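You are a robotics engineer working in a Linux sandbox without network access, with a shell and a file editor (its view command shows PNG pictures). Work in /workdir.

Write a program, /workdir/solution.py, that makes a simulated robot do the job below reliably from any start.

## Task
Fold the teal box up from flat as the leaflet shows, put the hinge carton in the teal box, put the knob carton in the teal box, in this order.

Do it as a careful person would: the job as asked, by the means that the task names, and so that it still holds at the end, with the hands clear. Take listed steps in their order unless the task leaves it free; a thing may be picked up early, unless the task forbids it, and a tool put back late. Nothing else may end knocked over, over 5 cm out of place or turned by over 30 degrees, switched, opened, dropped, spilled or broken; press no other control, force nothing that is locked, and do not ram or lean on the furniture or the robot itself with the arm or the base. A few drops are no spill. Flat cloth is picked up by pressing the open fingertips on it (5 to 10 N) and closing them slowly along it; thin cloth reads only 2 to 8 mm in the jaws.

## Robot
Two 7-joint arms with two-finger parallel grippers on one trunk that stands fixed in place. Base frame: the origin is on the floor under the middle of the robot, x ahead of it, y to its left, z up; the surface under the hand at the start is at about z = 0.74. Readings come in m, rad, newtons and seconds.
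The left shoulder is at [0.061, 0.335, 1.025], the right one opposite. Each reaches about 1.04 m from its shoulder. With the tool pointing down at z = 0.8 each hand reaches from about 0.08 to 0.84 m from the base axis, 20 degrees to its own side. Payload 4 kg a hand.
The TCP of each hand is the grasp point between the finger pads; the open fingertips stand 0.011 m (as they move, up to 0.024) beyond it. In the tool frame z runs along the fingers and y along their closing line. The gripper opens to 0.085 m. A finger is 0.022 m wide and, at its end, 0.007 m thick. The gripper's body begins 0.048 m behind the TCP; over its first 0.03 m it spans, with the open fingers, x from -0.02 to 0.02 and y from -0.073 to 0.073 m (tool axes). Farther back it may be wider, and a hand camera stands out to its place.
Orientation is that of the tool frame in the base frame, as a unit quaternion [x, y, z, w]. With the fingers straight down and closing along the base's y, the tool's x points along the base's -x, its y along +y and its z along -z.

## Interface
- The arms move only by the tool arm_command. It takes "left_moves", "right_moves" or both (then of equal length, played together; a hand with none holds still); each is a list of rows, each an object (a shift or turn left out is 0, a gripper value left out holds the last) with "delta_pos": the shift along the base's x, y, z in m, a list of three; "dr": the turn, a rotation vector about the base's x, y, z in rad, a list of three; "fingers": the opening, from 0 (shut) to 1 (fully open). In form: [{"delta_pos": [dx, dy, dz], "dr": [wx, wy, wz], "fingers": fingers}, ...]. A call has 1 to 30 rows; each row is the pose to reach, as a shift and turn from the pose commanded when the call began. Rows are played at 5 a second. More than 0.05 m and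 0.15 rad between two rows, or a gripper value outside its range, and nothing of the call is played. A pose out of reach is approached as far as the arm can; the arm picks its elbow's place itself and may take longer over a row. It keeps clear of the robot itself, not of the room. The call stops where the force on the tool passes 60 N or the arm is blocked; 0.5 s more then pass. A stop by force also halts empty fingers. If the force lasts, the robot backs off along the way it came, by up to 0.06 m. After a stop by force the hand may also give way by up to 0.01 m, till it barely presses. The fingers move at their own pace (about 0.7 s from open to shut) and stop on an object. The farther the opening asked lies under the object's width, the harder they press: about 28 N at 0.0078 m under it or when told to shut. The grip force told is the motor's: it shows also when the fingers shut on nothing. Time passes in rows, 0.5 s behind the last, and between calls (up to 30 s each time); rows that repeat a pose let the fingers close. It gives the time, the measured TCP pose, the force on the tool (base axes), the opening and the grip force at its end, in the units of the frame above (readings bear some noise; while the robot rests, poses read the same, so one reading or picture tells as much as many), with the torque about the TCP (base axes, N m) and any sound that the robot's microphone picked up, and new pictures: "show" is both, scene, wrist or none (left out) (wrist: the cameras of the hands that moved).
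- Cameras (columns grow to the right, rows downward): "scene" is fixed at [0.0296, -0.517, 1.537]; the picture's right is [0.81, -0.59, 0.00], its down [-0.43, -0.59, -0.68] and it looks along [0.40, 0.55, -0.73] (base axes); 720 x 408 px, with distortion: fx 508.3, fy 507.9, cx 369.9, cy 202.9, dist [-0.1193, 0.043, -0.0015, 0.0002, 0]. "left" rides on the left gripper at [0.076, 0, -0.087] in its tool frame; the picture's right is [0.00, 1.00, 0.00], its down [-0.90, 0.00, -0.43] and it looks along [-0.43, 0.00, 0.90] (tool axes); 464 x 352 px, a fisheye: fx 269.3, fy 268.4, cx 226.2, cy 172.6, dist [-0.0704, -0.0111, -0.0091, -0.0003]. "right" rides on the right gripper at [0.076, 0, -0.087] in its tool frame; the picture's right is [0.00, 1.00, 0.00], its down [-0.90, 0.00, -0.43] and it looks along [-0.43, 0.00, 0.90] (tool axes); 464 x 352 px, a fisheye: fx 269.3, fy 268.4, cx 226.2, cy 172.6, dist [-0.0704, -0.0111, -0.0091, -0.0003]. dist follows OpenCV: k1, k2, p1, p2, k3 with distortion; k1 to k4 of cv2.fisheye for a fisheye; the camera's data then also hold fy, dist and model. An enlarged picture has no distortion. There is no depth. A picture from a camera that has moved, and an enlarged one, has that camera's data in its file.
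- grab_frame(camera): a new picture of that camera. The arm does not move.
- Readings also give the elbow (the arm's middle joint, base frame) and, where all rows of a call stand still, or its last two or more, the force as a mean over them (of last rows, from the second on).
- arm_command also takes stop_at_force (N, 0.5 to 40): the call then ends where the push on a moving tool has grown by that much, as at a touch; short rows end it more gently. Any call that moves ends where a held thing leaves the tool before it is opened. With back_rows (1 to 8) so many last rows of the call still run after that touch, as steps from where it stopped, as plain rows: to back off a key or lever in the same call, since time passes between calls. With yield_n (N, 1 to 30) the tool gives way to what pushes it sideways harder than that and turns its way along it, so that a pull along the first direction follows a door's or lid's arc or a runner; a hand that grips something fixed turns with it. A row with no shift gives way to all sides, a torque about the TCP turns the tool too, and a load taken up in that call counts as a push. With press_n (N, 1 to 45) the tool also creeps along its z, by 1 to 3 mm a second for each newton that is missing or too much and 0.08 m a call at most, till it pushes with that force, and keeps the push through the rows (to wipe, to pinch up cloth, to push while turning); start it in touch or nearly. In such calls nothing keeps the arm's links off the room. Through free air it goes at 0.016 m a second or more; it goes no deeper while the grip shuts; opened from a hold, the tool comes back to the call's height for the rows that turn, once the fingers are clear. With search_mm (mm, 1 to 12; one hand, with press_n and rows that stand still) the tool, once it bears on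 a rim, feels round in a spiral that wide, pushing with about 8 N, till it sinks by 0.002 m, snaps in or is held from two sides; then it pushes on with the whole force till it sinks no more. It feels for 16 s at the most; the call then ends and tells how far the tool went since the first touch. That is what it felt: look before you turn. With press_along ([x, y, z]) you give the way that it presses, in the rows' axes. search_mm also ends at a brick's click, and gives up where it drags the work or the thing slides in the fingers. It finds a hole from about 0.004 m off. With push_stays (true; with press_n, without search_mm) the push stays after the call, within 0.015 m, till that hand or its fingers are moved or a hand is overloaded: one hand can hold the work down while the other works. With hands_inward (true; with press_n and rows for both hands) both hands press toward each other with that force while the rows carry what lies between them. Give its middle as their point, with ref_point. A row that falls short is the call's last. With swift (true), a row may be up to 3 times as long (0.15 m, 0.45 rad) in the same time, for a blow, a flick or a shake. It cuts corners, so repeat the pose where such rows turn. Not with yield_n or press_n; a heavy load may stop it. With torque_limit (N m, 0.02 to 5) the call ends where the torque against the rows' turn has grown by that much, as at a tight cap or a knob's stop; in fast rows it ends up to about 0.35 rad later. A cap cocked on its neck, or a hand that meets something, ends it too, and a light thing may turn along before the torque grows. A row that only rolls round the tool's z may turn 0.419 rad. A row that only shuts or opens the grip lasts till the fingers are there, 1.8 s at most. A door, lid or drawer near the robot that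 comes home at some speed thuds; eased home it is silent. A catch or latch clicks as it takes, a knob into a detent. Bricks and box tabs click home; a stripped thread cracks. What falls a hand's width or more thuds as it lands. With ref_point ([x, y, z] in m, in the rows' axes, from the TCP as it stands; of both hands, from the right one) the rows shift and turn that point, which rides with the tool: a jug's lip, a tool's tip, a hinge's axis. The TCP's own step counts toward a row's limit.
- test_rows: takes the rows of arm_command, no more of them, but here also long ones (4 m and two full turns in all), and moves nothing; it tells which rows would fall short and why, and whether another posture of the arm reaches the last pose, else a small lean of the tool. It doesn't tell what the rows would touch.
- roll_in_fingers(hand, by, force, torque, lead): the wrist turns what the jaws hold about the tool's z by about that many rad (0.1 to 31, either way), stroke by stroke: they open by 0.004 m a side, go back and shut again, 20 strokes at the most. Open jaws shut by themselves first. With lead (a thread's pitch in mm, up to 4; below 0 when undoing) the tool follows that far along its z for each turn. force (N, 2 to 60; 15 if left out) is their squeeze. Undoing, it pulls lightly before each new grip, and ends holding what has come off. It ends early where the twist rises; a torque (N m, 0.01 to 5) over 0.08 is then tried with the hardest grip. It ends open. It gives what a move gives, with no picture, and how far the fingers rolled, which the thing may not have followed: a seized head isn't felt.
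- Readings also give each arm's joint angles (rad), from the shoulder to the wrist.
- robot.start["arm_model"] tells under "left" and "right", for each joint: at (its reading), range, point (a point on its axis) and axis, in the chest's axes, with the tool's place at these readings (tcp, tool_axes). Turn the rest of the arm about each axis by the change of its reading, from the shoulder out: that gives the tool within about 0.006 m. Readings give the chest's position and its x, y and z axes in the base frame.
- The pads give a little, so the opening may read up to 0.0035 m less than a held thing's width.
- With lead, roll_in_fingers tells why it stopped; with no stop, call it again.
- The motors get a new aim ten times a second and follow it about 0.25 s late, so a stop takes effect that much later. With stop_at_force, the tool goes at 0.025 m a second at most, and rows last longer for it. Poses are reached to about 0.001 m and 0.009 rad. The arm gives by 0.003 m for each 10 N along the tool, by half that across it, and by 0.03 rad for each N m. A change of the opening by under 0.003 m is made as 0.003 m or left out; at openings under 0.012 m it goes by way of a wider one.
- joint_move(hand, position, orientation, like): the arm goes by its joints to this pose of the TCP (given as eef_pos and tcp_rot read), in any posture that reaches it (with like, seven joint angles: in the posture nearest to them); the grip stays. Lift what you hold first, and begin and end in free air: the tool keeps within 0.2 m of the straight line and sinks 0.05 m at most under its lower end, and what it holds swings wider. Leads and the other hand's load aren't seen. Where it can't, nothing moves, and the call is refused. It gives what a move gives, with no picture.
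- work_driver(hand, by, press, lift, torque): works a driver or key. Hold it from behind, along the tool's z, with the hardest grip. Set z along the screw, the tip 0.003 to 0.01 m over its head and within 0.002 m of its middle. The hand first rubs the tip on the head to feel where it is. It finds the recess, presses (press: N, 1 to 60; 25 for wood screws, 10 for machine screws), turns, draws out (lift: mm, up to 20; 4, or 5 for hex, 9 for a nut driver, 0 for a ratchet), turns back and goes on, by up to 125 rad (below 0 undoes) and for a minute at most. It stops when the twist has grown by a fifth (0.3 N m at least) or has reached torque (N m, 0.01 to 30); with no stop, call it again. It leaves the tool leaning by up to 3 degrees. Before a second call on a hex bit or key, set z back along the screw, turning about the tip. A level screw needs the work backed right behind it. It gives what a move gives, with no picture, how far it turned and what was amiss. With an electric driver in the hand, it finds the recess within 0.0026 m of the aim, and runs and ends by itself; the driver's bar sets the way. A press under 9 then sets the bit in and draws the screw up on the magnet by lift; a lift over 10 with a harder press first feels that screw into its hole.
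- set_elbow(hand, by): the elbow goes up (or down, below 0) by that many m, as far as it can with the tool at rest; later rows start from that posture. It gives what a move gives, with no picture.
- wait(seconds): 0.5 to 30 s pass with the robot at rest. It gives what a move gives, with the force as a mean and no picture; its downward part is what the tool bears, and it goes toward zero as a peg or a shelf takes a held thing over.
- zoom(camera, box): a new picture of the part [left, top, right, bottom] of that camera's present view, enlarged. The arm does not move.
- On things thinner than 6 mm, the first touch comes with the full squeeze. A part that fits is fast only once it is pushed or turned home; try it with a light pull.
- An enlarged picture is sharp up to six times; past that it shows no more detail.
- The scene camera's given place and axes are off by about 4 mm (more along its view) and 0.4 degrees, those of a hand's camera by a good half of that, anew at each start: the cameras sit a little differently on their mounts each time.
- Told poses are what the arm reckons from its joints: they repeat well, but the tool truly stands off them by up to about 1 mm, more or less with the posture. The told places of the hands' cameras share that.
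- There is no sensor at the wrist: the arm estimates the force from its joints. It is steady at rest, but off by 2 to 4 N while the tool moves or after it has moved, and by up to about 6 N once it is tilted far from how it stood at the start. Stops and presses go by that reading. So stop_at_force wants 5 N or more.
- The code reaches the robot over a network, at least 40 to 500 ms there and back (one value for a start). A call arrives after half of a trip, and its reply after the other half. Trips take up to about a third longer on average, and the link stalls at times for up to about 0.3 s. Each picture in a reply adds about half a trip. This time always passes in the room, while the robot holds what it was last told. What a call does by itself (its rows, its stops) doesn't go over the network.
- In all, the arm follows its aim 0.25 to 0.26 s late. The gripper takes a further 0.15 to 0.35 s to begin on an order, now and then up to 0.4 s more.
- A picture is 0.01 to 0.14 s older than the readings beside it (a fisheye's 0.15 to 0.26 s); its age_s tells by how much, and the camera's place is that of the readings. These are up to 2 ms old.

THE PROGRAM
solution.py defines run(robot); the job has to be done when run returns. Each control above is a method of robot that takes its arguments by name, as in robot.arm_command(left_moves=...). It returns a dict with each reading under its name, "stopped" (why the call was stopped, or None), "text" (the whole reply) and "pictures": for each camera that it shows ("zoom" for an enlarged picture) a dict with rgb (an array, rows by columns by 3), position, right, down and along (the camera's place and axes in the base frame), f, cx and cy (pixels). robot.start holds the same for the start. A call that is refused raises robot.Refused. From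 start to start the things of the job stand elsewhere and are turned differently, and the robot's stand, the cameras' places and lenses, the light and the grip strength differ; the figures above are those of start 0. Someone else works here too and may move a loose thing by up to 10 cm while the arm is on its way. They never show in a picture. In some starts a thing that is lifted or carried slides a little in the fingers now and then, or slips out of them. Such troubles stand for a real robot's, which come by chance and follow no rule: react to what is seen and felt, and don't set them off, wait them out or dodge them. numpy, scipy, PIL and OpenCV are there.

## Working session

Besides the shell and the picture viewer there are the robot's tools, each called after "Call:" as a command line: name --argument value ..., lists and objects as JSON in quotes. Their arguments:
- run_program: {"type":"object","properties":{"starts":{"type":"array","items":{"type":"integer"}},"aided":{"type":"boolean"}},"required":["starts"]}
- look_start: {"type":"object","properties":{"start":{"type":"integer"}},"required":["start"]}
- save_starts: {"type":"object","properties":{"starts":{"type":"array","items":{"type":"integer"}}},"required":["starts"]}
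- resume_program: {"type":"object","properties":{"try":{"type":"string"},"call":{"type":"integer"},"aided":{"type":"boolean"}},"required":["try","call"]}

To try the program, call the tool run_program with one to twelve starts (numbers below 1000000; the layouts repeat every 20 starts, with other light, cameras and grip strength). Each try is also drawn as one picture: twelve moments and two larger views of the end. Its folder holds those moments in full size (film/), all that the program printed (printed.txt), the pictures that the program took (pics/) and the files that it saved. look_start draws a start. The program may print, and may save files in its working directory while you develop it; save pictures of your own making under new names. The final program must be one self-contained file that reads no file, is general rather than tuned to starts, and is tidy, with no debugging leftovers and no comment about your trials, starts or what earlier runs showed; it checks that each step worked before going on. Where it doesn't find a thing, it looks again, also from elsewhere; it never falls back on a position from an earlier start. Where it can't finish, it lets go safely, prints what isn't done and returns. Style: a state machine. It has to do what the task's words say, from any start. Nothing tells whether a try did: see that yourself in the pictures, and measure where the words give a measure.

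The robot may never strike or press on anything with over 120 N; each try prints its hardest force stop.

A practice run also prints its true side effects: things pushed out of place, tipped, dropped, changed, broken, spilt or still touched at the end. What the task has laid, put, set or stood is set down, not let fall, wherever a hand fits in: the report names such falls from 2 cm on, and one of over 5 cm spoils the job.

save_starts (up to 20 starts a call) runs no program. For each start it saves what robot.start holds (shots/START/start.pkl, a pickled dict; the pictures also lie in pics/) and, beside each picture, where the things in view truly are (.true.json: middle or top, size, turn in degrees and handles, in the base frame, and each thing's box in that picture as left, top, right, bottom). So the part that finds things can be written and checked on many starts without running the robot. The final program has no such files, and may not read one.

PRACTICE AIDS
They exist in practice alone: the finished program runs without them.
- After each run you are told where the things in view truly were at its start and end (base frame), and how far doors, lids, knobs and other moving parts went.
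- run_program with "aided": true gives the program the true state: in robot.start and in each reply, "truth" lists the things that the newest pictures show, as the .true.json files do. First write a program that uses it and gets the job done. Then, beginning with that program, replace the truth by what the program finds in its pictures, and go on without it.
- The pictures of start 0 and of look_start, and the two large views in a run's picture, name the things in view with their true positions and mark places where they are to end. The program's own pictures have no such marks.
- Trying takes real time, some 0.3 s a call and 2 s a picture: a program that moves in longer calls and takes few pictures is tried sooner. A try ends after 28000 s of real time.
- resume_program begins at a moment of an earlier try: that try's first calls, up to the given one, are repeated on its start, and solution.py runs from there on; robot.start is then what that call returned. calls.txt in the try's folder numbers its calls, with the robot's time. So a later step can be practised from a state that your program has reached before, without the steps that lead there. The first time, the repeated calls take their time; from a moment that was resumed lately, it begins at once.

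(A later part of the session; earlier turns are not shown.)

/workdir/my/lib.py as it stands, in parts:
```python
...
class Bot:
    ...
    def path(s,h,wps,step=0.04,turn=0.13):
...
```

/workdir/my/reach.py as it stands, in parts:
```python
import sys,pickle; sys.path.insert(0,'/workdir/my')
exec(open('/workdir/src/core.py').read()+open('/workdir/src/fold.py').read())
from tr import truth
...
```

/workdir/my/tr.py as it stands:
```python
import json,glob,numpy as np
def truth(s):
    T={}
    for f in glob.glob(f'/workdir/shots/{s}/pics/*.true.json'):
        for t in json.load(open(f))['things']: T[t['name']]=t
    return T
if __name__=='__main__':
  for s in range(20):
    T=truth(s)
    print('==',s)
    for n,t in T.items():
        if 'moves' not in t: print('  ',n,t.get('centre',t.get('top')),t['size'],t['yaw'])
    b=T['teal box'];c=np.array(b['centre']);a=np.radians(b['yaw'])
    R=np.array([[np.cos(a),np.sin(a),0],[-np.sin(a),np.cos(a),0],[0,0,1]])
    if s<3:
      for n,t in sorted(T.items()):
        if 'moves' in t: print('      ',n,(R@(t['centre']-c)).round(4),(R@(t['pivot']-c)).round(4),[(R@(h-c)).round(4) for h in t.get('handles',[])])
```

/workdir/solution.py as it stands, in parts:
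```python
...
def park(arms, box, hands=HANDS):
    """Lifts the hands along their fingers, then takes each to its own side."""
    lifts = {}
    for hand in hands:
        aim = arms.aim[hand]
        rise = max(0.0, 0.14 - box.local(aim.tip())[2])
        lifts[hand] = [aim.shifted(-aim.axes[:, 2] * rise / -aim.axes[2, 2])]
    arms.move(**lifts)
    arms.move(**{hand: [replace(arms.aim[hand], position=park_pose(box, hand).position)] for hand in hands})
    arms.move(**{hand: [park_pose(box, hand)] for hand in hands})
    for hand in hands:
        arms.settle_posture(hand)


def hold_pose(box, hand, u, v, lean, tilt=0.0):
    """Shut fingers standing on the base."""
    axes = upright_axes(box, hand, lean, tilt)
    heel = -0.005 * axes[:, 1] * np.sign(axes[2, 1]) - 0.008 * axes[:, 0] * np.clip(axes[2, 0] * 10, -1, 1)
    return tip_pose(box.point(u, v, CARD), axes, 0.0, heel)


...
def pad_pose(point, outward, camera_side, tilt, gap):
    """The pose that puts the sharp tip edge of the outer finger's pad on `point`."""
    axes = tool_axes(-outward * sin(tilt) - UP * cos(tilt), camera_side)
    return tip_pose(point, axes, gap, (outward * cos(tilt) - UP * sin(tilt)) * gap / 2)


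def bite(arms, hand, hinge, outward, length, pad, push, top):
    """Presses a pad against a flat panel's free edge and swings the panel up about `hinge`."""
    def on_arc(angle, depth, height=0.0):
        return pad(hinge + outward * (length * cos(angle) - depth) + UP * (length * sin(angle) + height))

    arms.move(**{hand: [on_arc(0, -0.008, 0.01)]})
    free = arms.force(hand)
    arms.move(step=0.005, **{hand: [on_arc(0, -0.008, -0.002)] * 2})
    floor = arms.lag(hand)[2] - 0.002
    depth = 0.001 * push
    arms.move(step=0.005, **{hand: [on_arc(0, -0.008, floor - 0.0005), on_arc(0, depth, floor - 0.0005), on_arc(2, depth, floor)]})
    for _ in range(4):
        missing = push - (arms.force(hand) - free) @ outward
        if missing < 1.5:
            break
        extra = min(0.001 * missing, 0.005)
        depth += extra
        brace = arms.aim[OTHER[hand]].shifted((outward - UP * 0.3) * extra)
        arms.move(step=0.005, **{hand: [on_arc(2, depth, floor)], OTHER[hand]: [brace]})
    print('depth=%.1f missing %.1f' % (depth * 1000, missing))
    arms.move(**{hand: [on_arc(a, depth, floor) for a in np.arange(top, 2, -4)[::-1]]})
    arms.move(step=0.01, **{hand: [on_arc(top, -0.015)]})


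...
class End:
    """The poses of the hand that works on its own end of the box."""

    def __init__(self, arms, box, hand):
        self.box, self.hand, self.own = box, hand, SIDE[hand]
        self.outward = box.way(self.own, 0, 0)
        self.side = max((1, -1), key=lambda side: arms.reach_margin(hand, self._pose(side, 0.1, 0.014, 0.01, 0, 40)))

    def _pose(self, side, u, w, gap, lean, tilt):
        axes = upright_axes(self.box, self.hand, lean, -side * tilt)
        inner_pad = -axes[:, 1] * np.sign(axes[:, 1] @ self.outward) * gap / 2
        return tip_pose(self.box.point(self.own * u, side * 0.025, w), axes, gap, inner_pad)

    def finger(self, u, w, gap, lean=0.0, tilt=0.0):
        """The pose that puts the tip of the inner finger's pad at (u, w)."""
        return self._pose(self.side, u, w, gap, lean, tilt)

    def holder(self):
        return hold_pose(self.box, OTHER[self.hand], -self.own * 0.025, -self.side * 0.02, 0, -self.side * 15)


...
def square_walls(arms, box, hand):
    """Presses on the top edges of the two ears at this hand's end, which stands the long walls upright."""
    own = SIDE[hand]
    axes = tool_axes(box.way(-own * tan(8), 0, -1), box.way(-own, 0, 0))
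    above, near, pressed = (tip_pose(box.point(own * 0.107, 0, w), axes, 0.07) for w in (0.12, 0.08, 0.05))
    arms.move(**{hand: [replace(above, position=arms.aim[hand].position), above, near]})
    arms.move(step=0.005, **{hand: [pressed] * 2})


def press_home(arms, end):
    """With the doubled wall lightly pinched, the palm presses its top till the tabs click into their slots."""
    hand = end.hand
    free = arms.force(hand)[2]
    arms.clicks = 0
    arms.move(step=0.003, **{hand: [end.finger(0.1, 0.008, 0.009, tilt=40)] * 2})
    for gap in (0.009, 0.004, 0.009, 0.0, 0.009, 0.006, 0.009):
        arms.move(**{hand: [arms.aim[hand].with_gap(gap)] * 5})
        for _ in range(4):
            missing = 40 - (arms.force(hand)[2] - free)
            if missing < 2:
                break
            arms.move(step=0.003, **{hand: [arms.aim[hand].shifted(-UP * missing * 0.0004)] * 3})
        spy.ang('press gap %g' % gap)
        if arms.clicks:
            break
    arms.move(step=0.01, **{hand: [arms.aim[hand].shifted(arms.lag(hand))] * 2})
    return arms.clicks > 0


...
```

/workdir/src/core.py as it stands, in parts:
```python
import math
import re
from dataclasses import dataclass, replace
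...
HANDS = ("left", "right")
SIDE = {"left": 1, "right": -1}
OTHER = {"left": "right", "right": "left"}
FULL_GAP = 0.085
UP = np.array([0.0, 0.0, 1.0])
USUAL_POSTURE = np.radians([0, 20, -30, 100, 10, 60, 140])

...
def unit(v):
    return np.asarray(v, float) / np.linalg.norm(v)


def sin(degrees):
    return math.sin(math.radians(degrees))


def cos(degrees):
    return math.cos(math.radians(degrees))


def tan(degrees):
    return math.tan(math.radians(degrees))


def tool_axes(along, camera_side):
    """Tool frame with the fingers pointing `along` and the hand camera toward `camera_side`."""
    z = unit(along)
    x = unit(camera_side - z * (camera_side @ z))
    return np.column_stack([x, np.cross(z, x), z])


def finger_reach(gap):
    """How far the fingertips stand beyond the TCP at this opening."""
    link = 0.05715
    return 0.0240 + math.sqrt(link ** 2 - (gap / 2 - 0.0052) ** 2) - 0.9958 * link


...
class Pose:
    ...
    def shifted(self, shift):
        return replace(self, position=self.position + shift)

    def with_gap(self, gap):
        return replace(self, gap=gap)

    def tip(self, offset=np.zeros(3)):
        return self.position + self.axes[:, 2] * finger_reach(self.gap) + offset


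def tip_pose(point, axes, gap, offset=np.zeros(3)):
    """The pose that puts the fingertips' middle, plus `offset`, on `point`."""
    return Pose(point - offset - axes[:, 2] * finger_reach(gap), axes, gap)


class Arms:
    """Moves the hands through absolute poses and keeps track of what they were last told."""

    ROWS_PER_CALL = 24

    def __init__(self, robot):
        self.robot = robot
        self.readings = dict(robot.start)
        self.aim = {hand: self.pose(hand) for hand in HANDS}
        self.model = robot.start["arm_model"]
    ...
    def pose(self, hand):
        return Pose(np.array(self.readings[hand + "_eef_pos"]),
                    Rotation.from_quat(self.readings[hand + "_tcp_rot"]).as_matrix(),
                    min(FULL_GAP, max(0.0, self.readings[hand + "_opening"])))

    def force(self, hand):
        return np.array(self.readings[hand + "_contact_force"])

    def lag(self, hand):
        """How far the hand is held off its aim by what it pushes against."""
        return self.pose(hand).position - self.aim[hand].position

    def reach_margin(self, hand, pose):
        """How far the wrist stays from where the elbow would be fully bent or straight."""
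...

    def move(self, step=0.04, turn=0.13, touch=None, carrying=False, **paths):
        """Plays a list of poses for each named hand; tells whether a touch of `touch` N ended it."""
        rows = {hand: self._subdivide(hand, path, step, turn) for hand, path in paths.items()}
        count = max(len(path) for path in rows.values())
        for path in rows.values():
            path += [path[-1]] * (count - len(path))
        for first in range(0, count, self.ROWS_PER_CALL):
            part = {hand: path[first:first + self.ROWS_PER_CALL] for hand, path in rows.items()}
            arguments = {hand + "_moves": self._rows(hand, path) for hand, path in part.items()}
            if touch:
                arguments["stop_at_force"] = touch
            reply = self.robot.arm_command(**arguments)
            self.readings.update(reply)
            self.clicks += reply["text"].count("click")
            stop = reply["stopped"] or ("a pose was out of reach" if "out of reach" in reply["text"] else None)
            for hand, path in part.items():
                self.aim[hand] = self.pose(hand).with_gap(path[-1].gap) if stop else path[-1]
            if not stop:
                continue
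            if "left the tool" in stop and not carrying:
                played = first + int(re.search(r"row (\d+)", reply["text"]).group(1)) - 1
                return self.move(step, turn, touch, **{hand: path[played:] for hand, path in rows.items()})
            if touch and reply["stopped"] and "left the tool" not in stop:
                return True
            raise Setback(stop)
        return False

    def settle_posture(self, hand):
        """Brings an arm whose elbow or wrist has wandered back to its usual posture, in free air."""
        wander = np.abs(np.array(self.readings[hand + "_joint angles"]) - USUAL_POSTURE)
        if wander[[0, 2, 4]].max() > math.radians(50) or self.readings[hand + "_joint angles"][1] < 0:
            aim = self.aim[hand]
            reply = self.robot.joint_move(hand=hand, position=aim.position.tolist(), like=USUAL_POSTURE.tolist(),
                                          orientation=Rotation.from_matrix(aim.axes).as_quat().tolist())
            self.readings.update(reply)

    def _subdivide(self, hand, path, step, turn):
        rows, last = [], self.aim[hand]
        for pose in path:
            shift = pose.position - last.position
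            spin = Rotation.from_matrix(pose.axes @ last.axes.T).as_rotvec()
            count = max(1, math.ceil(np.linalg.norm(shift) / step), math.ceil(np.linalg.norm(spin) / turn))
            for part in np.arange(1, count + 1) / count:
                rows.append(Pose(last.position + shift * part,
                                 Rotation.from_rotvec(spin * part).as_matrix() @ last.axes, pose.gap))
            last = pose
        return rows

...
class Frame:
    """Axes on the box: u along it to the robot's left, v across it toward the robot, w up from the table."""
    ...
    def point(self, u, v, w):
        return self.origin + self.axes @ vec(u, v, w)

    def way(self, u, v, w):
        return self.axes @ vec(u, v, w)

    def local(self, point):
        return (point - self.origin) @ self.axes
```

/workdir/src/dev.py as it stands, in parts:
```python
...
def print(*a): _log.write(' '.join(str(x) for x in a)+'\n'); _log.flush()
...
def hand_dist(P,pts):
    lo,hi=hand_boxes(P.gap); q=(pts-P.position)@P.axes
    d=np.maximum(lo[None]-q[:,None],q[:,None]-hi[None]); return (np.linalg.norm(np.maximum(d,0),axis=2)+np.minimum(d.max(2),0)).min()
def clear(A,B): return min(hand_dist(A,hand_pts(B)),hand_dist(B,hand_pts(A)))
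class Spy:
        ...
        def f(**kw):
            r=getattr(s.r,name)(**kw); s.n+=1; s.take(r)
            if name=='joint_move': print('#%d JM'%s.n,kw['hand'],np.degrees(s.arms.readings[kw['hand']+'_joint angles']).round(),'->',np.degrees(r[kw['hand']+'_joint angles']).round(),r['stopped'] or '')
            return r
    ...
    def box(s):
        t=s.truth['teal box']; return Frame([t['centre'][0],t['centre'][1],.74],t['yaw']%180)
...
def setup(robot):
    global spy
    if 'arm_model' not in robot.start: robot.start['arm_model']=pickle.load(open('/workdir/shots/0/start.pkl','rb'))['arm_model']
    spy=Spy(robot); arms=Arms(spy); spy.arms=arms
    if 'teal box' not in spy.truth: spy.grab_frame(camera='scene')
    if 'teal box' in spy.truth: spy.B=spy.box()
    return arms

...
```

```bash
cd /workdir
python3 - <<'E'
s=open('/workdir/src/core.py').read()
s=s.replace('USUAL_POSTURE = np.radians([0, 20, -30, 100, 10, 60, 140])','USUAL_POSTURE = np.radians([0, 20, -30, 100, 10, 60])')
a=s.index('        wander = np.abs'); b=s.index('    def _subdivide')
s=s[:a]+'''        joints = np.array(self.readings[hand + "_joint angles"])
        if np.abs(joints[:6] - USUAL_POSTURE)[::2].max() > math.radians(50) or joints[1] < 0:
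            aim = self.aim[hand]
            reply = self.robot.joint_move(hand=hand, position=aim.position.tolist(), like=[*USUAL_POSTURE.tolist(), 0.0],
                                          orientation=Rotation.from_matrix(aim.axes).as_quat().tolist())
            self.readings.update(reply)

'''+s[b:]
s=s.replace('''    def move(self, step''','''    def easiest(self, options, plan, room=0.04):
        """The first option that leaves room to reach all (hand, pose) pairs of its plan, or else the roomiest."""
        return max(options, key=lambda option: min(room, *(self.reach_margin(*pair) for pair in plan(option))))

    def move(self, step''')
open('/workdir/src/core.py','w').write(s)
E
cat > src/fold.py <<'E'


CARD = 0.003
HALF_WIDTH = 0.0665       # middle of the base to a long wall's crease
WALL = 0.0635             # crease to free edge of a long wall
HALF_LENGTH = 0.108
EAR_CREASE = 0.105
HINGE_HEIGHT = 0.0015
MID_CREASE = 0.175
INNER_WALL = 0.065
PARK_HEIGHT = 0.22


def hand_axes(box, hand, lean=0.0, tilt=0.0, swing=-90.0):
    """Fingers down, the wrist leaning to the hand's own side and tilting toward the robot.

    The camera points at the other hand for swing 0, toward the robot for 90 and away from it for -90.
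    """
    own = SIDE[hand]
    return tool_axes(box.way(-own * tan(lean), -tan(tilt), -1), box.way(-own * cos(swing), sin(swing), 0))


def park_pose(box, hand, swing=-90.0):
    return tip_pose(box.point(SIDE[hand] * 0.17, 0.0, PARK_HEIGHT), hand_axes(box, hand, swing=swing), 0.0)


def turned(arms, box, hand, axes):
    """The path that turns the hand where it is, by the way that keeps its wrist off its stop."""
    aim = arms.aim[hand]
    halfway = [hand_axes(box, hand, swing=0)] if aim.axes[:, 0] @ axes[:, 0] < -0.3 else []
    return [replace(aim, axes=step) for step in halfway + [axes]]


def park(arms, box, hands=HANDS):
    """Lifts the hands along their fingers, then takes each to its own side."""
    lifts = {}
    for hand in hands:
        aim = arms.aim[hand]
        rise = max(0.0, 0.14 - box.local(aim.tip())[2])
        lifts[hand] = [aim.shifted(-aim.axes[:, 2] * rise / -aim.axes[2, 2])]
    arms.move(**lifts)
    arms.move(**{hand: [replace(arms.aim[hand], position=park_pose(box, hand).position)] for hand in hands})
    arms.move(**{hand: turned(arms, box, hand, park_pose(box, hand).axes) + [park_pose(box, hand)] for hand in hands})
    for hand in hands:
        arms.settle_posture(hand)


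def approach(arms, box, hand, pose, height=0.12):
    """Turns the parked hand, then brings it down on `pose` from above."""
    arms.move(**{hand: turned(arms, box, hand, pose.axes) + [pose.shifted(UP * height), pose]})


def hold_pose(box, hand, u, v, lean, tilt=0.0, swing=-90.0):
    """Shut fingers standing on the base."""
    axes = hand_axes(box, hand, lean, tilt, swing)
    heel = -0.005 * axes[:, 1] * np.clip(axes[2, 1] * 10, -1, 1) - 0.008 * axes[:, 0] * np.clip(axes[2, 0] * 10, -1, 1)
    return tip_pose(box.point(u, v, CARD), axes, 0.0, heel)


def hold_down(arms, box, hand, contact, force):
    approach(arms, box, hand, contact.shifted(UP * 0.01))
    arms.move(step=0.005, **{hand: [contact.shifted(-UP * force * 0.0005)] * 2})


def pad_pose(point, outward, axes, gap):
    """The pose that puts the sharp tip edge of the outer finger's pad on `point`."""
    heel = -0.011 * axes[:, 0] * np.clip(axes[2, 0] * 10, -1, 1)
    return tip_pose(point, axes, gap, axes[:, 1] * np.sign(axes[:, 1] @ outward) * gap / 2 + heel)


def bite(arms, hand, hinge, outward, length, axes, push, top):
    """Presses a pad against a flat panel's free edge and swings the panel up about `hinge`."""
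    def on_arc(angle, depth, height=0.0):
        return pad_pose(hinge + outward * (length * cos(angle) - depth) + UP * (length * sin(angle) + height), outward, axes, 0.06)

    arms.move(**{hand: [on_arc(0, -0.008, 0.01)]})
    free = arms.force(hand)
    arms.move(step=0.005, **{hand: [on_arc(0, -0.008, -0.002)] * 2})
    floor = arms.lag(hand)[2] - 0.002
    depth = 0.001 * push
    arms.move(step=0.005, **{hand: [on_arc(0, -0.008, floor - 0.0005), on_arc(0, depth, floor - 0.0005), on_arc(2, depth, floor)]})
    for _ in range(4):
        missing = push - (arms.force(hand) - free) @ outward
        if missing < 1.5:
            break
        extra = min(0.001 * missing, 0.005)
        depth += extra
        brace = arms.aim[OTHER[hand]].shifted((outward - UP * 0.3) * extra)
        arms.move(step=0.005, **{hand: [on_arc(2, depth, floor)], OTHER[hand]: [brace]})
    print('depth=%.1f missing %.1f' % (depth * 1000, missing))
    arms.move(**{hand: [on_arc(a, depth, floor) for a in np.arange(top, 2, -4)[::-1]]})
    arms.move(step=0.01, **{hand: [on_arc(top, -0.015)]})


def start_long_wall(arms, box, side):
    outward = box.way(0, side, 0)
    hinge = box.point(0, side * HALF_WIDTH, 0)

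    def plan(hand):
        holder = OTHER[hand]
        return ((hand, pad_pose(hinge + outward * (WALL + 0.008), outward, hand_axes(box, hand, 0, side * 6, 0), 0.06)),
                (holder, hold_pose(box, holder, SIDE[holder] * 0.02, -side * 0.03, 22, -side * 25)))

    (hand, start), (holder, contact) = plan(arms.easiest(HANDS, plan, room=1))
    above = start.shifted(UP * 0.1)
    arms.move(**{hand: turned(arms, box, hand, start.axes) + [above.shifted(box.way(SIDE[hand] * 0.08, 0, 0.05)), above]})
    hold_down(arms, box, holder, contact, 38)
    arms.move(**{holder: [arms.aim[holder].shifted(outward * 0.005)]})
    bite(arms, hand, hinge, outward, WALL, start.axes, 18.0, 38)
    park(arms, box)


def push_long_wall(arms, box, side, top):
    def on_arc(hand, angle, radius=0.053):
        axes = hand_axes(box, hand, 10, swing=-side * 90)
        corner = box.point(SIDE[hand] * 0.04, side * (HALF_WIDTH + radius * cos(angle)), HINGE_HEIGHT + radius * sin(angle))
        return tip_pose(corner, axes, 0.0, axes[:, 0] * 0.011)

    def plan(hand):
        holder = OTHER[hand]
        return (hand, on_arc(hand, 5, 0.07)), (holder, hold_pose(box, holder, SIDE[holder] * 0.045, -side * 0.02, 18))

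    nearer_far_wall = "right" if box.axes[0, 0] > 0 else "left"
    (hand, start), (holder, contact) = plan(nearer_far_wall if side < 0 else arms.easiest(HANDS, plan, room=1))
    arms.move(**{hand: turned(arms, box, hand, start.axes)})
    hold_down(arms, box, holder, contact, 30)
    approach(arms, box, hand, start)
    arms.move(**{hand: [on_arc(hand, a) for a in np.arange(top, 5, -6)[::-1]]})
    arms.robot.wait(seconds=8)
    arms.move(**{hand: [on_arc(hand, a) for a in np.arange(60, top, 10)[::-1]]})
    park(arms, box)


def fold_ear(arms, box, hand, side, wall_angle):
    own = SIDE[hand]
    rise = box.way(0, side * cos(wall_angle), sin(wall_angle))
    inward = box.way(0, -side * sin(wall_angle), cos(wall_angle))
    along = box.way(own, 0, 0)
    hinge = box.point(own * EAR_CREASE, side * HALF_WIDTH, HINGE_HEIGHT) + rise * 0.028
    outside = box.point(own * 0.145, side * (HALF_WIDTH + WALL * cos(wall_angle) + 0.035), 0.025)

    def on_arc(angle, axes):
        face = inward * cos(angle) - along * sin(angle)
        return tip_pose(hinge + (along * cos(angle) + inward * sin(angle)) * 0.042 - face * 0.013, axes, 0.0)

    stances = [hand_axes(box, hand, lean, tilt, -side * (90 if side > 0 else 55)) for lean, tilt in ((0, 0), (-8, 0), (-8, -8), (-15, -8), (0, 8))]
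    axes = arms.easiest(stances, lambda axes: [(hand, tip_pose(outside, axes, 0.0))])
    arms.move(**{hand: turned(arms, box, hand, axes)})
    hold_down(arms, box, OTHER[hand], hold_pose(box, OTHER[hand], -own * 0.05, 0, 18), 20)
    approach(arms, box, hand, tip_pose(outside, axes, 0.0), 0.1)
    arms.move(**{hand: [on_arc(a, axes) for a in np.arange(158, -10, -10)[::-1]]})
    arms.move(**{hand: [on_arc(a, axes) for a in np.arange(60, 158, 15)[::-1]] + [on_arc(60, axes).shifted(along * 0.01)]})
    park(arms, box)


class End:
    """The poses of the hand that works on its own end of the box."""

    def __init__(self, arms, box, hand):
        self.box, self.hand, self.own = box, hand, SIDE[hand]
        self.outward = box.way(self.own, 0, 0)
        self.side = arms.easiest((1, -1), lambda side: [(hand, self._pose(0.1, side * 0.025, 0.014, 0.01, 0, -side * 40))], room=1)
        self.tilt = arms.easiest((0, 10, 18, 25, 32), lambda tilt: [(hand, self._pose(u, self.side * 0.025, w, gap, lean, -self.side * tilt))
                                                                   for u, w, gap, lean in ((0.25, 0.01, 0, 0), (0.11, 0.1, 0.075, 15))], room=0.025)

    def _pose(self, u, v, w, gap, lean, tilt):
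        axes = hand_axes(self.box, self.hand, lean, tilt)
        inner_pad = -axes[:, 1] * np.sign(axes[:, 1] @ self.outward) * gap / 2
        return tip_pose(self.box.point(self.own * u, v, w), axes, gap, inner_pad)

    def finger(self, u, w, gap, lean=0.0):
        """The pose that puts the lowest point of the inner finger's pad at (u, w)."""
        return self._pose(u, self.side * 0.025, w + 0.011 * sin(self.tilt), gap, lean, -self.side * self.tilt)

    def pinch(self, u, w, gap):
        """The same, tilted so far that the palm can come down on the wall's top."""
        return self._pose(u, self.side * 0.025, w, gap, 0, -self.side * 40)

    def holder(self):
        return hold_pose(self.box, OTHER[self.hand], -self.own * 0.025, -self.side * 0.02, 0, -self.side * 15)


def start_end(arms, box, hand):
    end = End(arms, box, hand)
    axes = hand_axes(box, hand, 6, -end.side * end.tilt)
    hold_down(arms, box, OTHER[hand], end.holder(), 30)
    arms.move(**{hand: [pad_pose(box.point(end.own * 0.248, 0, 0.1), end.outward, axes, 0.06)]})
    bite(arms, hand, box.point(end.own * MID_CREASE, 0, 0), end.outward, INNER_WALL, axes, 13, 60)
    park(arms, box)


def square_walls(arms, box, hand):
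    """Presses on the top edges of the two ears at this hand's end, which stands the long walls upright."""
    def on_ears(w, lean):
        return tip_pose(box.point(SIDE[hand] * 0.107, 0, w), hand_axes(box, hand, lean, swing=0), 0.07)

    lean = arms.easiest((8, 0, -8), lambda lean: [(hand, on_ears(0.06, lean))], room=0.02)
    approach(arms, box, hand, on_ears(0.08, lean), 0.04)
    arms.move(step=0.005, **{hand: [on_ears(0.05, lean)] * 2})


def press_home(arms, end):
    """With the doubled wall lightly pinched, the palm presses its top till the tabs click into their slots."""
    hand = end.hand
    arms.clicks = 0
    for gap in (0.006, 0.009, 0.003, 0.007, 0.009):
        arms.move(**{hand: [end.pinch(0.1045 - gap / 2, 0.026, gap)] * 6})
        arms.move(step=0.003, **{hand: [end.pinch(0.1045 - gap / 2, -0.002, gap)] * 5})
        spy.ang('press gap %g F %.0f' % (gap, arms.force(hand)[2]))
        arms.move(step=0.01, **{hand: [arms.aim[hand].shifted(arms.lag(hand))] * 2})
        if arms.clicks:
            return True
    return False


def roll_end(arms, box, hand, walls_loose):
    end, helper = End(arms, box, hand), OTHER[hand]
    print('side', end.side, 'tilt', end.tilt)
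    hold_down(arms, box, helper, end.holder(), 30)
    arms.move(**{hand: [end.finger(0.25, 0.1, 0.0)]})
    arms.move(step=0.02, **{hand: [end.finger(u, w, 0.0) for u, w in ((0.25, 0.012), (0.238, 0.014), (0.218, 0.03))]})
    arms.move(**{hand: [end.finger(0.115 + 0.102 * cos(a), 0.102 * sin(a), 0.0) for a in range(20, 95, 5)]})
    over = [end.finger(0.11, 0.102, gap, gap * 200) for gap in (0.015, 0.03, 0.045, 0.06, 0.075)]
    over += [end.finger(*place) for place in ((0.088, 0.097, 0.075, 15), (0.07, 0.08, 0.075, 15), (0.066, 0.072, 0.06, 15),
                                              (0.064, 0.066, 0.048, 15), (0.066, 0.055, 0.045, 10))]
    arms.move(step=0.01, **{hand: over})
    spy.ang('half')
    park(arms, box, (helper,))
    if walls_loose:
        square_walls(arms, box, helper)
    down = [end.pinch(*place) for place in ((0.066, 0.06, 0.045), (0.072, 0.048, 0.038), (0.08, 0.04, 0.03), (0.088, 0.036, 0.02),
                                            (0.095, 0.034, 0.011), (0.1, 0.032, 0.007))]
    arms.move(step=0.003, turn=0.08, **{hand: down})
    arms.move(**{hand: [end.pinch(0.1045, 0.03, 0.0)] * 15})
    if walls_loose:
        park(arms, box, (helper,))
    if press_home(arms, end):
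        arms.move(**{hand: [arms.aim[hand].with_gap(0.04)] * 4})
        arms.move(step=0.02, **{hand: [arms.aim[hand].shifted(UP * 0.03)]})
        arms.move(**{hand: [end.finger(0.085, 0.1, 0.04)]})
    else:
        arms.move(step=0.01, **{hand: down[::-1] + over[:3:-1] + [over[4].shifted(UP * 0.05)]})
    park(arms, box)
E
cat > my/e.py <<'E'
def run(robot):
    arms=setup(robot); box=spy.B; spy.verbose=False
    try: go(arms,box)
    except Exception as e:
        import traceback; print('EXC',repr(e),[ (f.name,f.lineno) for f in traceback.extract_tb(e.__traceback__)][1:])
def go(arms,box):
    park(arms,box); box=tlook(arms,'flat')
    for side in (-1,1):
        start_long_wall(arms,box,side); box=tlook(arms,'bit')
        push_long_wall(arms,box,side,148); box=tlook(arms,'wall')
    for hand in HANDS:
        for side in (1,-1):
            fold_ear(arms,box,hand,side,spy.now()['Nw' if side>0 else 'Fw']); box=tlook(arms,'ear')
    for hand in HANDS:
        start_end(arms,box,hand); box=tlook(arms,'endbit')
        roll_end(arms,box,hand,hand=='left'); box=tlook(arms,'end')
E
cat > my/dry.py <<'E'
import sys,pickle,os,glob,builtins; sys.path.insert(0,'/workdir/my'); os.makedirs('/tmp/dry',exist_ok=True); os.chdir('/tmp/dry')
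exec(''.join(open('/workdir/'+f).read() for f in ('src/core.py','src/dev.py','src/fold.py','my/e.py')))
from tr import truth
LEAF={0:(.781,.004,-92),3:(.798,.02,-102),7:(.859,-.151,-104),9:(.722,-.061,-82),13:(.723,-.162,-87)}
def wristinfo(arms,h,P,sw=35):
    m=arms.model[h]; sh,el,wr=(np.array(m['point'][j]) for j in (1,3,5)); a,b=np.linalg.norm(el-sh),np.linalg.norm(wr-el)
    S=sh+[0,0,1.025]; W=P.position-P.axes[:,2]*np.linalg.norm(m['tcp']-wr); d=np.linalg.norm(W-S); e=(W-S)/d
    x=(a*a-b*b+d*d)/(2*d); r=math.sqrt(max(0,a*a-x*x)); up=unit(UP-e*e[2]); out=np.cross(up,e)*SIDE[h]
    E=S+e*x+r*(up*cos(sw)+out*sin(sw)); f=unit(W-E); j6=math.degrees(math.acos(f@P.axes[:,2])); q=f@P.axes
    return j6,math.degrees(math.atan2(-q[1]*SIDE[h],q[0]))
class Fake:
    Refused=Exception
    def __init__(s,k):
        s.start=pickle.load(open(f'/workdir/shots/{k}/start.pkl','rb')); s.T=truth(k); s.r={a:b for a,b in s.start.items() if a!='pictures'}; s.reset()
        L=s.T.get('leaflet'); L=(*L['centre'][:2],L['yaw']) if L else LEAF.get(k); s.leaf=None
        if L:
            F=Frame([L[0],L[1],.74],L[2]%180); s.leaf=np.array([F.point(u,.0965-w*.577,w) for u in np.linspace(-.21,.21,22) for w in np.linspace(0,.265,14)])
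        for h in HANDS: s.r[h+'_joint angles']=[*USUAL_POSTURE,0]
    def reset(s): s.m=dict(reach=9,clear=9,leaf=9,j7=0,j6=0)
    def arm_command(s,**kw):
        n=len(kw.get('left_moves') or kw.get('right_moves')); P={}
        for i in sorted(set(list(range(0,n,3))+[n-1])):
            for h in HANDS:
                m=kw.get(h+'_moves'); A=s.arms.aim[h]
                P[h]=A if m is None else Pose(A.position+m[i]['delta_pos'],Rotation.from_rotvec(m[i]['dr']).as_matrix()@A.axes,m[i]['fingers']*.085)
                if m:
                    j6,j7=wristinfo(s.arms,h,P[h]); s.m['reach']=min(s.m['reach'],s.arms.reach_margin(h,P[h])); s.m['j6']=max(s.m['j6'],j6)
                    if j6>20: s.m['j7']=max(s.m['j7'],abs(j7))
                    if s.leaf is not None: s.m['leaf']=min(s.m['leaf'],hand_dist(P[h],s.leaf))
            s.m['clear']=min(s.m['clear'],clear(*[P[h].shifted(UP*max(0,.743-P[h].tip()[2])) for h in HANDS]))
        for h in HANDS: s.r.update({h+'_eef_pos':P[h].position,h+'_tcp_rot':Rotation.from_matrix(P[h].axes).as_quat(),h+'_opening':P[h].gap})
        s.k=getattr(s,'k',0)+1
        for h in HANDS: s.r[h+'_contact_force']=-P[h].axes[:,2]*0 if P[h].tip()[2]>.748 else 30*unit((P[h].tip()-s.B.origin)*[1,1,0])
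        return dict(s.r,stopped=None,text='click')
    def wait(s,**k): pass
    def ang(s,*a): pass
    def now(s): return dict(Nw=80,Fw=80)
def tlook(arms,tag):
    m=spy.m; bad=[k+'=%d'%(v*(1000 if k[0]!='j' else 1)) for k,v in m.items() if (v<dict(reach=.02,clear=.012,leaf=.03)[k] if k[0]!='j' else v>dict(j7=155,j6=108)[k])]
    if bad: out.append(tag+str(spy.i)+':'+','.join(bad))
    spy.i+=1; spy.reset(); return spy.B
def one(k):
    global spy,out
    spy=Fake(k); arms=spy.arms=Arms(spy); t=spy.T['teal box']; spy.B=Frame([*t['centre'][:2],.74],t['yaw']%180); spy.i=0; out=[]
    go(arms,spy.B); return '%d %s %s'%(k,'' if spy.leaf is not None else '(noleaf)',' '.join(out))+' tilts %s'%[End(arms,spy.B,h).tilt for h in HANDS]
if __name__=='__main__':
    import multiprocessing as mp
    for l in mp.Pool().map(one,[int(a) for a in sys.argv[1:]] or range(20)): builtins.print(l)
E
nproc; time python3 my/dry.py
```

```text
2
0  wall4:j7=161 ear5:j7=158 ear6:j7=158 endbit9:leaf=27 end10:leaf=18 endbit11:reach=-4,j6=118 end12:reach=-4,clear=11,j6=118 tilts [0, 10]
1 (noleaf) bit1:j7=177 tilts [0, 0]
2  bit1:leaf=27,j7=165 wall2:leaf=25 tilts [0, 0]
3  ear8:leaf=27 endbit11:leaf=20 end12:leaf=12 tilts [0, 0]
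4  bit1:j7=179 tilts [0, 0]
5 (noleaf) bit1:j7=176 tilts [0, 0]
6  flat0:j7=173 bit1:reach=14,j7=156 ear6:leaf=29 end10:leaf=25 tilts [0, 0]
7  bit1:reach=17 tilts [0, 0]
8 (noleaf) bit1:reach=18 bit3:reach=19 tilts [0, 0]
9  flat0:j7=158 wall4:j7=179 ear5:reach=-5,j7=179 ear6:reach=-5,j7=179 ear7:clear=-2 endbit9:j7=161 end10:j7=161 end12:clear=-7 tilts [0, 32]
10 (noleaf) flat0:j7=158 bit1:j7=169 tilts [0, 0]
11  bit1:j7=179 tilts [0, 0]
12 (noleaf) bit1:j7=164 tilts [0, 0]
13  bit1:reach=7,j7=176 tilts [0, 0]
14  flat0:j7=156 bit1:j7=155 ear5:clear=8 end10:clear=11 tilts [10, 0]
15  flat0:j7=156 bit1:leaf=25,j7=170 wall2:leaf=29 tilts [0, 0]
16 (noleaf) bit1:reach=4 tilts [0, 0]
17  flat0:j7=155 bit1:j7=172 ear5:clear=6 tilts [0, 0]
18  flat0:j7=155 ear6:leaf=23 endbit11:reach=0,j6=118 end12:reach=0,j6=118 tilts [0, 0]
19 (noleaf) flat0:j7=157 bit1:reach=13 tilts [0, 0]
real	0m16.546s
user	0m29.111s
sys	0m0.776s
```

```bash
cd /workdir && python3 - <<'E'
s=open('/workdir/src/core.py').read()
a=s.index('    def easiest'); b=s.index('    def move(self')
s=s[:a]+'''    def easiest(self, options, plan):
        """The first option that leaves both hands room in all poses of its plan, or else the roomiest."""
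        best, most = None, -np.inf
        for option in options:
            poses = plan(option)
            room = min(self.reach_margin(hand, pose) for hand in poses for pose in poses[hand]) / 0.025
            if room > most and len(poses) == 2:
                room = min(room, *(clearance(left, right) / 0.015 for left in poses["left"] for right in poses["right"]))
            if room >= 1:
                return option
            if room > most:
                best, most = option, room
        return best

'''+s[b:]
s=s.replace('''class Arms:
''','''def hand_blocks(gap):
    """Lower and upper corners, in the tool frame, of blocks that enclose the gripper, the wrist and the camera."""
    tip, pad, body = finger_reach(gap), gap / 2, 0.063 + 0.12 * gap
    blocks = [(-0.020, 0.020, -body, body, -0.095, -0.045), (-0.038, 0.038, -0.045, 0.045, -0.140, -0.068),
              (-0.046, 0.046, -0.046, 0.046, -0.330, -0.130), (0.030, 0.108, -0.017, 0.017, -0.122, -0.080),
              (0.040, 0.083, -0.046, 0.046, -0.175, -0.135), (-0.062, -0.030, -0.020, 0.020, -0.130, -0.085)]
    for side in (1, -1):
        blocks += [(-0.011, 0.011, side * pad, side * (pad + 0.016), tip - 0.045, tip),
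                   (-0.014, 0.014, side * pad, side * (pad + 0.030), tip - 0.056, tip - 0.038),
                   (-0.014, 0.014, side * pad, side * (0.055 + 0.45 * pad), tip - 0.068, tip - 0.050)]
    blocks = np.reshape(blocks, (-1, 3, 2))
    return blocks.min(axis=2), blocks.max(axis=2)


def clearance(first, second):
    """The least distance between two hands at these poses."""
    grid = np.array(list(itertools.product((0, 0.5, 1), np.linspace(0, 1, 4), np.linspace(0, 1, 4))))
    least = np.inf
    for one, other in ((first, second), (second, first)):
        low, high = hand_blocks(one.gap)
        points = (low[:, None] + (high - low)[:, None] * grid).reshape(-1, 3) @ one.axes.T + one.position
        points = ((points - other.position) @ other.axes)[:, None]
        low, high = hand_blocks(other.gap)
        outside = np.maximum(low - points, points - high)
        least = min(least, (np.linalg.norm(outside.clip(min=0), axis=2) + outside.max(axis=2).clip(max=0)).min())
    return least


class Arms:
''').replace('import math\n','import itertools\nimport math\n',1)
open('/workdir/src/core.py','w').write(s)

s=open('/workdir/src/fold.py').read()
a=s.index('def start_long_wall'); b=s.index('def press_home')
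s=s[:a]+'''def holder_poses(box, hand, side):
    """Ways to stand on the base between raised walls, toward `side` of its middle, best first."""
    return [hold_pose(box, hand, SIDE[hand] * 0.03, side * 0.02, lean, side * tilt)
            for lean, tilt in ((8, 8), (8, 15), (8, 0), (0, 15), (0, 0), (8, -12), (0, -12), (8, -22), (-8, -12))]


def start_long_wall(arms, box, side):
    outward = box.way(0, side, 0)
    hinge = box.point(0, side * HALF_WIDTH, 0)

    def plan(option):
        (lean, holder_lean, holder_tilt), hand = option
        holder = OTHER[hand]
        return {hand: [pad_pose(hinge + outward * (WALL + 0.008), outward, hand_axes(box, hand, lean, side * 6, 0), 0.06)],
                holder: [hold_pose(box, holder, SIDE[holder] * 0.02, -side * 0.03, holder_lean, -side * holder_tilt)]}

    stances = ((0, 22, 25), (6, 22, 25), (0, 15, 20), (6, 15, 20), (12, 15, 20), (12, 8, 15))
    option = arms.easiest(itertools.product(stances, HANDS), plan)
    print(option)
    hand, holder = option[1], OTHER[option[1]]
    (start,), (contact,) = plan(option).values()
    above = start.shifted(UP * 0.1)
    arms.move(**{hand: turned(arms, box, hand, start.axes) + [above.shifted(box.way(SIDE[hand] * 0.08, 0, 0.05)), above]})
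    hold_down(arms, box, holder, contact, 38)
    arms.move(**{holder: [arms.aim[holder].shifted(outward * 0.005)]})
    bite(arms, hand, hinge, outward, WALL, start.axes, 18.0, 38)
    park(arms, box)


def push_long_wall(arms, box, side, top):
    def on_arc(hand, angle, radius=0.053):
        axes = hand_axes(box, hand, 10, swing=-side * 90)
        corner = box.point(SIDE[hand] * 0.04, side * (HALF_WIDTH + radius * cos(angle)), HINGE_HEIGHT + radius * sin(angle))
        return tip_pose(corner, axes, 0.0, axes[:, 0] * 0.011)

    def plan(option):
        lean, hand = option
        return {hand: [on_arc(hand, 5, 0.07)], OTHER[hand]: [hold_pose(box, OTHER[hand], -SIDE[hand] * 0.048, -side * 0.02, lean)]}

    hands = HANDS if side > 0 else ["right" if box.axes[0, 0] > 0 else "left"]
    option = arms.easiest(itertools.product((18, 12), hands), plan)
    print(option)
    hand, holder = option[1], OTHER[option[1]]
    (start,), (contact,) = plan(option).values()
    arms.move(**{hand: turned(arms, box, hand, start.axes)})
    hold_down(arms, box, holder, contact, 30)
    approach(arms, box, hand, start)
    arms.move(**{hand: [on_arc(hand, a) for a in np.arange(top, 5, -6)[::-1]]})
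    arms.robot.wait(seconds=8)
    arms.move(**{hand: [on_arc(hand, a) for a in np.arange(60, top, 10)[::-1]]})
    park(arms, box)


def fold_ear(arms, box, hand, side, wall_angle):
    own, holder = SIDE[hand], OTHER[hand]
    rise = box.way(0, side * cos(wall_angle), sin(wall_angle))
    inward = box.way(0, -side * sin(wall_angle), cos(wall_angle))
    along = box.way(own, 0, 0)
    hinge = box.point(own * EAR_CREASE, side * HALF_WIDTH, HINGE_HEIGHT) + rise * 0.028
    outside = box.point(own * 0.145, side * (HALF_WIDTH + WALL * cos(wall_angle) + 0.035), 0.025)

    def on_arc(angle, axes):
        face = inward * cos(angle) - along * sin(angle)
        return tip_pose(hinge + (along * cos(angle) + inward * sin(angle)) * 0.042 - face * 0.013, axes, 0.0)

    def plan(option):
        axes, contact = option
        return {hand: [tip_pose(outside, axes, 0.0), on_arc(100, axes), on_arc(158, axes)], holder: [contact]}

    stances = [hand_axes(box, hand, lean, tilt, -90 if side > 0 else 55)
               for lean, tilt in ((0, 0), (0, 8), (0, -8), (-6, 0), (-6, -8), (0, -15), (-6, -15))]
    axes, contact = arms.easiest(itertools.product(stances, holder_poses(box, holder, -side)), plan)
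    arms.move(**{hand: turned(arms, box, hand, axes)})
    hold_down(arms, box, holder, contact, 20)
    approach(arms, box, hand, tip_pose(outside, axes, 0.0), 0.1)
    arms.move(**{hand: [on_arc(a, axes) for a in np.arange(158, -10, -10)[::-1]]})
    arms.move(**{hand: [on_arc(a, axes) for a in np.arange(60, 158, 15)[::-1]] + [on_arc(60, axes).shifted(along * 0.01)]})
    park(arms, box)


@dataclass(frozen=True)
class End:
    """The poses of a hand that works on its own end of the box, toward `side` of the middle."""
    box: Frame
    hand: str
    side: int
    tilt: float
    holder: Pose

    @staticmethod
    def choose(arms, box, hand):
        def plan(end):
            return {hand: [end.finger(0.25, 0.01, 0.0, v=0.0), end.finger(0.11, 0.1, 0.075, 15), end.finger(0.064, 0.066, 0.048, 15),
                           end.finger(0.066, 0.055, 0.045, 10)], OTHER[hand]: [end.holder]}

        side = max((1, -1), key=lambda side: arms.reach_margin(hand, End(box, hand, side, 0, None).pinch(0.1, 0.014, 0.01)))
        tilts = (0, 10, 18, 25, 32) if side > 0 else (10, 18, 0)
        return arms.easiest((End(box, hand, side, tilt, contact) for tilt in tilts for contact in holder_poses(box, OTHER[hand], -side)), plan)

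    @property
    def outward(self):
        return self.box.way(SIDE[self.hand], 0, 0)

    def axes(self, lean, tilt):
        return hand_axes(self.box, self.hand, lean, -self.side * tilt)

    def finger(self, u, w, gap, lean=0.0, v=0.025):
        """The pose that puts the lowest point of the inner finger's pad at (u, w)."""
        point = self.box.point(SIDE[self.hand] * u, self.side * v, w)
        return pad_pose(point, -self.outward, self.axes(lean, self.tilt), gap)

    def pinch(self, u, w, gap):
        """The same, tilted so far that the palm can come down on the wall's top."""
        return replace(self, tilt=40).finger(u, w, gap, v=0.017)


def start_end(arms, box, hand):
    end = End.choose(arms, box, hand)
    axes = end.axes(6, end.tilt)
    hold_down(arms, box, OTHER[hand], end.holder, 30)
    arms.move(**{hand: [pad_pose(box.point(SIDE[hand] * 0.248, 0, 0.1), end.outward, axes, 0.06)]})
    bite(arms, hand, box.point(SIDE[hand] * MID_CREASE, 0, 0), end.outward, INNER_WALL, axes, 13, 60)
    park(arms, box)


def square_walls(arms, box, hand):
    """Presses on the top edges of the two ears at this hand's end, which stands the long walls upright."""
    def on_ears(w, lean):
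        return tip_pose(box.point(SIDE[hand] * 0.107, 0, w), hand_axes(box, hand, lean, swing=0), 0.07)

    lean = arms.easiest((8, 0, -8), lambda lean: {hand: [on_ears(0.06, lean)]})
    approach(arms, box, hand, on_ears(0.08, lean), 0.04)
    arms.move(step=0.005, **{hand: [on_ears(0.05, lean)] * 2})


'''+s[b:]
s=s.replace("end.pinch(0.1045 - gap / 2, 0.026, gap)","end.pinch(0.1045 - gap / 2, 0.019, gap)").replace("end.pinch(0.1045 - gap / 2, -0.002, gap)","end.pinch(0.1045 - gap / 2, -0.009, gap)")
s=s.replace("End(arms, box, hand), OTHER","End.choose(arms, box, hand), OTHER").replace("end.holder()","end.holder")
s=s.replace("[end.finger(0.25, 0.1, 0.0)]","[end.finger(0.25, 0.1, 0.0, v=0.0)]").replace("end.finger(u, w, 0.0) for u, w","end.finger(u, w, 0.0, v=0.0) for u, w").replace("0.102 * sin(a), 0.0) for a in range(20, 95, 5)]","0.102 * sin(a), 0.0, v=0.025 * (a - 20) / 70) for a in range(20, 95, 5)]")
s=s.replace("""((0.066, 0.06, 0.045), (0.072, 0.048, 0.038), (0.08, 0.04, 0.03), (0.088, 0.036, 0.02),
                                            (0.095, 0.034, 0.011), (0.1, 0.032, 0.007))""","""((0.066, 0.053, 0.045), (0.072, 0.041, 0.038), (0.08, 0.033, 0.03), (0.088, 0.029, 0.02),
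                                            (0.095, 0.027, 0.011), (0.1, 0.025, 0.007))""").replace("end.pinch(0.1045, 0.03, 0.0)","end.pinch(0.1045, 0.023, 0.0)")
open('/workdir/src/fold.py','w').write(s)
s=open('/workdir/my/e.py').read()
s=s.replace("    park(arms,box); box=tlook(arms,'flat')","    arms.move(**{h:[replace(arms.aim[h],axes=hand_axes(box,h,swing=45))] for h in HANDS})\n    park(arms,box); box=tlook(arms,'flat')")
open('/workdir/my/e.py','w').write(s)
s=open('/workdir/my/dry.py').read()
s=s.replace("[End(arms,spy.B,h).tilt for h in HANDS]","[(e.side,e.tilt) for e in [End.choose(arms,spy.B,h) for h in HANDS]]").replace("if j6>20:","if j6>30:")
open('/workdir/my/dry.py','w').write(s)
E
python3 my/dry.py
```

```text
0  ear6:clear=2 ear7:reach=-3,j6=119 ear8:reach=-22,clear=2,j6=131 endbit9:leaf=28 tilts [(-1, 10), (1, 10)]
1 (noleaf) bit1:j7=177 ear6:clear=2 ear8:clear=2 tilts [(1, 0), (1, 0)]
2  bit1:leaf=27,j7=165 wall2:leaf=25 ear6:clear=2 ear8:clear=2 tilts [(1, 0), (-1, 10)]
3  bit3:reach=-35,j6=128 ear6:clear=2,j6=115 ear8:clear=2,leaf=28 tilts [(1, 0), (-1, 10)]
4  bit1:j7=179 ear6:clear=2 ear8:clear=2 tilts [(1, 0), (1, 0)]
5 (noleaf) bit1:j7=176 ear6:clear=2 ear8:clear=2 tilts [(1, 0), (1, 0)]
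6  flat0:j7=175 bit1:reach=14,j7=156 ear6:clear=2,leaf=29 ear7:reach=7,j6=119 ear8:reach=-18,clear=2,j6=131 tilts [(-1, 10), (-1, 10)]
7  bit1:reach=17 ear6:clear=2 ear7:reach=13,j6=108 ear8:reach=-55,clear=2,j6=130 tilts [(-1, 10), (-1, 10)]
8 (noleaf) bit1:reach=18 bit3:reach=19 ear6:clear=2 ear7:reach=-18,j6=116 ear8:reach=-32,clear=2,j6=121 tilts [(-1, 10), (-1, 10)]
9  wall4:j7=179 ear6:clear=2 ear7:j7=157 ear8:reach=8,clear=2,j6=112 endbit9:j7=169 end10:j7=169 endbit11:reach=14 tilts [(-1, 10), (1, 25)]
10 (noleaf) bit1:j7=169 ear6:clear=2 ear8:clear=2 tilts [(1, 0), (-1, 10)]
11  bit1:reach=6,j7=157 ear6:clear=2 ear8:clear=2 tilts [(1, 0), (1, 0)]
12 (noleaf) bit1:j7=164 ear6:clear=2 ear8:clear=2 tilts [(1, 0), (-1, 10)]
13  bit1:reach=7,j7=176 ear6:clear=2 ear8:clear=2 tilts [(1, 0), (1, 0)]
14  bit1:j7=155 ear6:clear=2 ear8:clear=2 tilts [(1, 0), (-1, 10)]
15  bit1:leaf=25,j7=170 wall2:leaf=29 ear6:clear=2 ear8:clear=2 tilts [(1, 0), (-1, 10)]
16 (noleaf) bit1:reach=4 ear6:clear=2 ear7:reach=14,j6=109 ear8:reach=0,clear=2,j6=125 tilts [(-1, 10), (-1, 10)]
17  bit1:j7=172 ear6:clear=2 ear8:clear=2 tilts [(1, 0), (1, 0)]
18  ear6:clear=2,leaf=23 ear7:reach=12 ear8:reach=-2,clear=2,j6=123 tilts [(-1, 10), (1, 0)]
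19 (noleaf) bit1:reach=13 ear6:clear=2 ear8:clear=2,j6=110 tilts [(-1, 10), (-1, 10)]
```

```bash
cd /workdir && python3 - <<'E'
s=open('/workdir/src/core.py').read()
s=s.replace("room = min(self.reach_margin(hand, pose) for hand in poses for pose in poses[hand]) / 0.025",
"""room = min(self.reach_margin(hand, pose.shifted(UP * lift))
                       for hand in poses for pose in poses[hand] for lift in (0, APPROACH)) / 0.025""")
s=s.replace("FULL_GAP = 0.085\n","FULL_GAP = 0.085\nAPPROACH = 0.1\n")
open('/workdir/src/core.py','w').write(s)
s=open('/workdir/src/fold.py').read()
a=s.index('def turned'); b=s.index('def hold_pose')
s=s[:a]+'''def turned(arms, box, hand, axes):
    """The path that swings the upright hand round to the heading of `axes`, by the way that keeps its wrist off its stop."""
    aim = arms.aim[hand]
    halfway = [hand_axes(box, hand, swing=0)] if aim.axes[:, 0] @ axes[:, 0] < -0.3 else []
    return [replace(aim, axes=step) for step in halfway + [tool_axes(-UP, axes[:, 0])]]


def park(arms, box, hands=HANDS):
    """Lifts the hands clear of the box and takes each to its own side."""
    arms.move(**{hand: [arms.aim[hand].shifted(UP * max(0.0, APPROACH - box.local(arms.aim[hand].tip())[2]))] for hand in hands})
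    arms.move(**{hand: [Pose(park_pose(box, hand).position, tool_axes(-UP, arms.aim[hand].axes[:, 0]), 0.0)] for hand in hands})
    arms.move(**{hand: turned(arms, box, hand, park_pose(box, hand).axes) for hand in hands})
    for hand in hands:
        arms.settle_posture(hand)


def approach(arms, box, hand, pose, height=APPROACH):
    """Turns the parked hand, then brings it down on `pose` from above."""
    arms.move(**{hand: turned(arms, box, hand, pose.axes) + [pose.shifted(UP * height), pose]})


'''+s[b:]
s=s.replace("approach(arms, box, hand, contact.shifted(UP * 0.01))","approach(arms, box, hand, contact.shifted(UP * 0.01), APPROACH - 0.01)")
s=s.replace("""    return [hold_pose(box, hand, SIDE[hand] * 0.03, side * 0.02, lean, side * tilt)
            for lean, tilt in ((8, 8), (8, 15), (8, 0), (0, 15), (0, 0), (8, -12), (0, -12), (8, -22), (-8, -12))]""",
"""    return [hold_pose(box, hand, SIDE[hand] * u, side * 0.02, lean, side * tilt)
            for u, lean in ((0.03, 12), (0.04, 3), (0.05, -6)) for tilt in (8, 0, 15, -10, -20)]""")
s=s.replace("-90 if side > 0 else 55","-90 if side > 0 else 65").replace("tip_pose(outside, axes, 0.0), 0.1)","tip_pose(outside, axes, 0.0))")
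open('/workdir/src/fold.py','w').write(s)
s=open('/workdir/my/e.py').read()
s=s.replace("swing=45","swing=30")
open('/workdir/my/e.py','w').write(s)
E
python3 my/dry.py
```

```text
0  ear6:clear=7 endbit9:leaf=28,j7=156 end10:j7=156 tilts [(-1, 10), (1, 10)]
1 (noleaf) bit1:j7=177 tilts [(1, 0), (1, 0)]
2  bit1:leaf=27,j7=165 wall2:leaf=25 tilts [(1, 0), (-1, 10)]
3  ear8:leaf=23 tilts [(1, 0), (-1, 10)]
4  bit1:j7=179 tilts [(1, 0), (1, 0)]
5 (noleaf) bit1:j7=176 tilts [(1, 0), (1, 0)]
6  flat0:j7=175 bit1:j7=156 ear6:clear=7,j7=160 tilts [(-1, 10), (-1, 10)]
7  ear6:clear=6 tilts [(-1, 10), (-1, 10)]
8 (noleaf) ear6:clear=7 tilts [(-1, 10), (-1, 10)]
9  wall4:j7=179 ear6:j7=168 ear7:j7=157 endbit9:j7=179 end10:j7=179 end12:clear=9 tilts [(-1, 10), (1, 32)]
10 (noleaf) bit1:j7=169 tilts [(1, 0), (-1, 10)]
11  bit1:j7=157 tilts [(1, 0), (1, 0)]
12 (noleaf) bit1:j7=164 tilts [(1, 0), (-1, 10)]
13  bit1:j7=177 tilts [(1, 0), (1, 0)]
14  bit1:j7=155 ear8:leaf=25,j7=156 tilts [(1, 0), (-1, 10)]
15  bit1:leaf=25,j7=170 wall2:leaf=29 tilts [(1, 0), (-1, 10)]
16 (noleaf) bit1:clear=11 ear6:clear=7 tilts [(-1, 10), (-1, 10)]
17  bit1:j7=172 tilts [(1, 0), (1, 0)]
18  ear6:clear=7,leaf=23 tilts [(-1, 10), (1, 0)]
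19 (noleaf)  tilts [(-1, 10), (-1, 10)]
```

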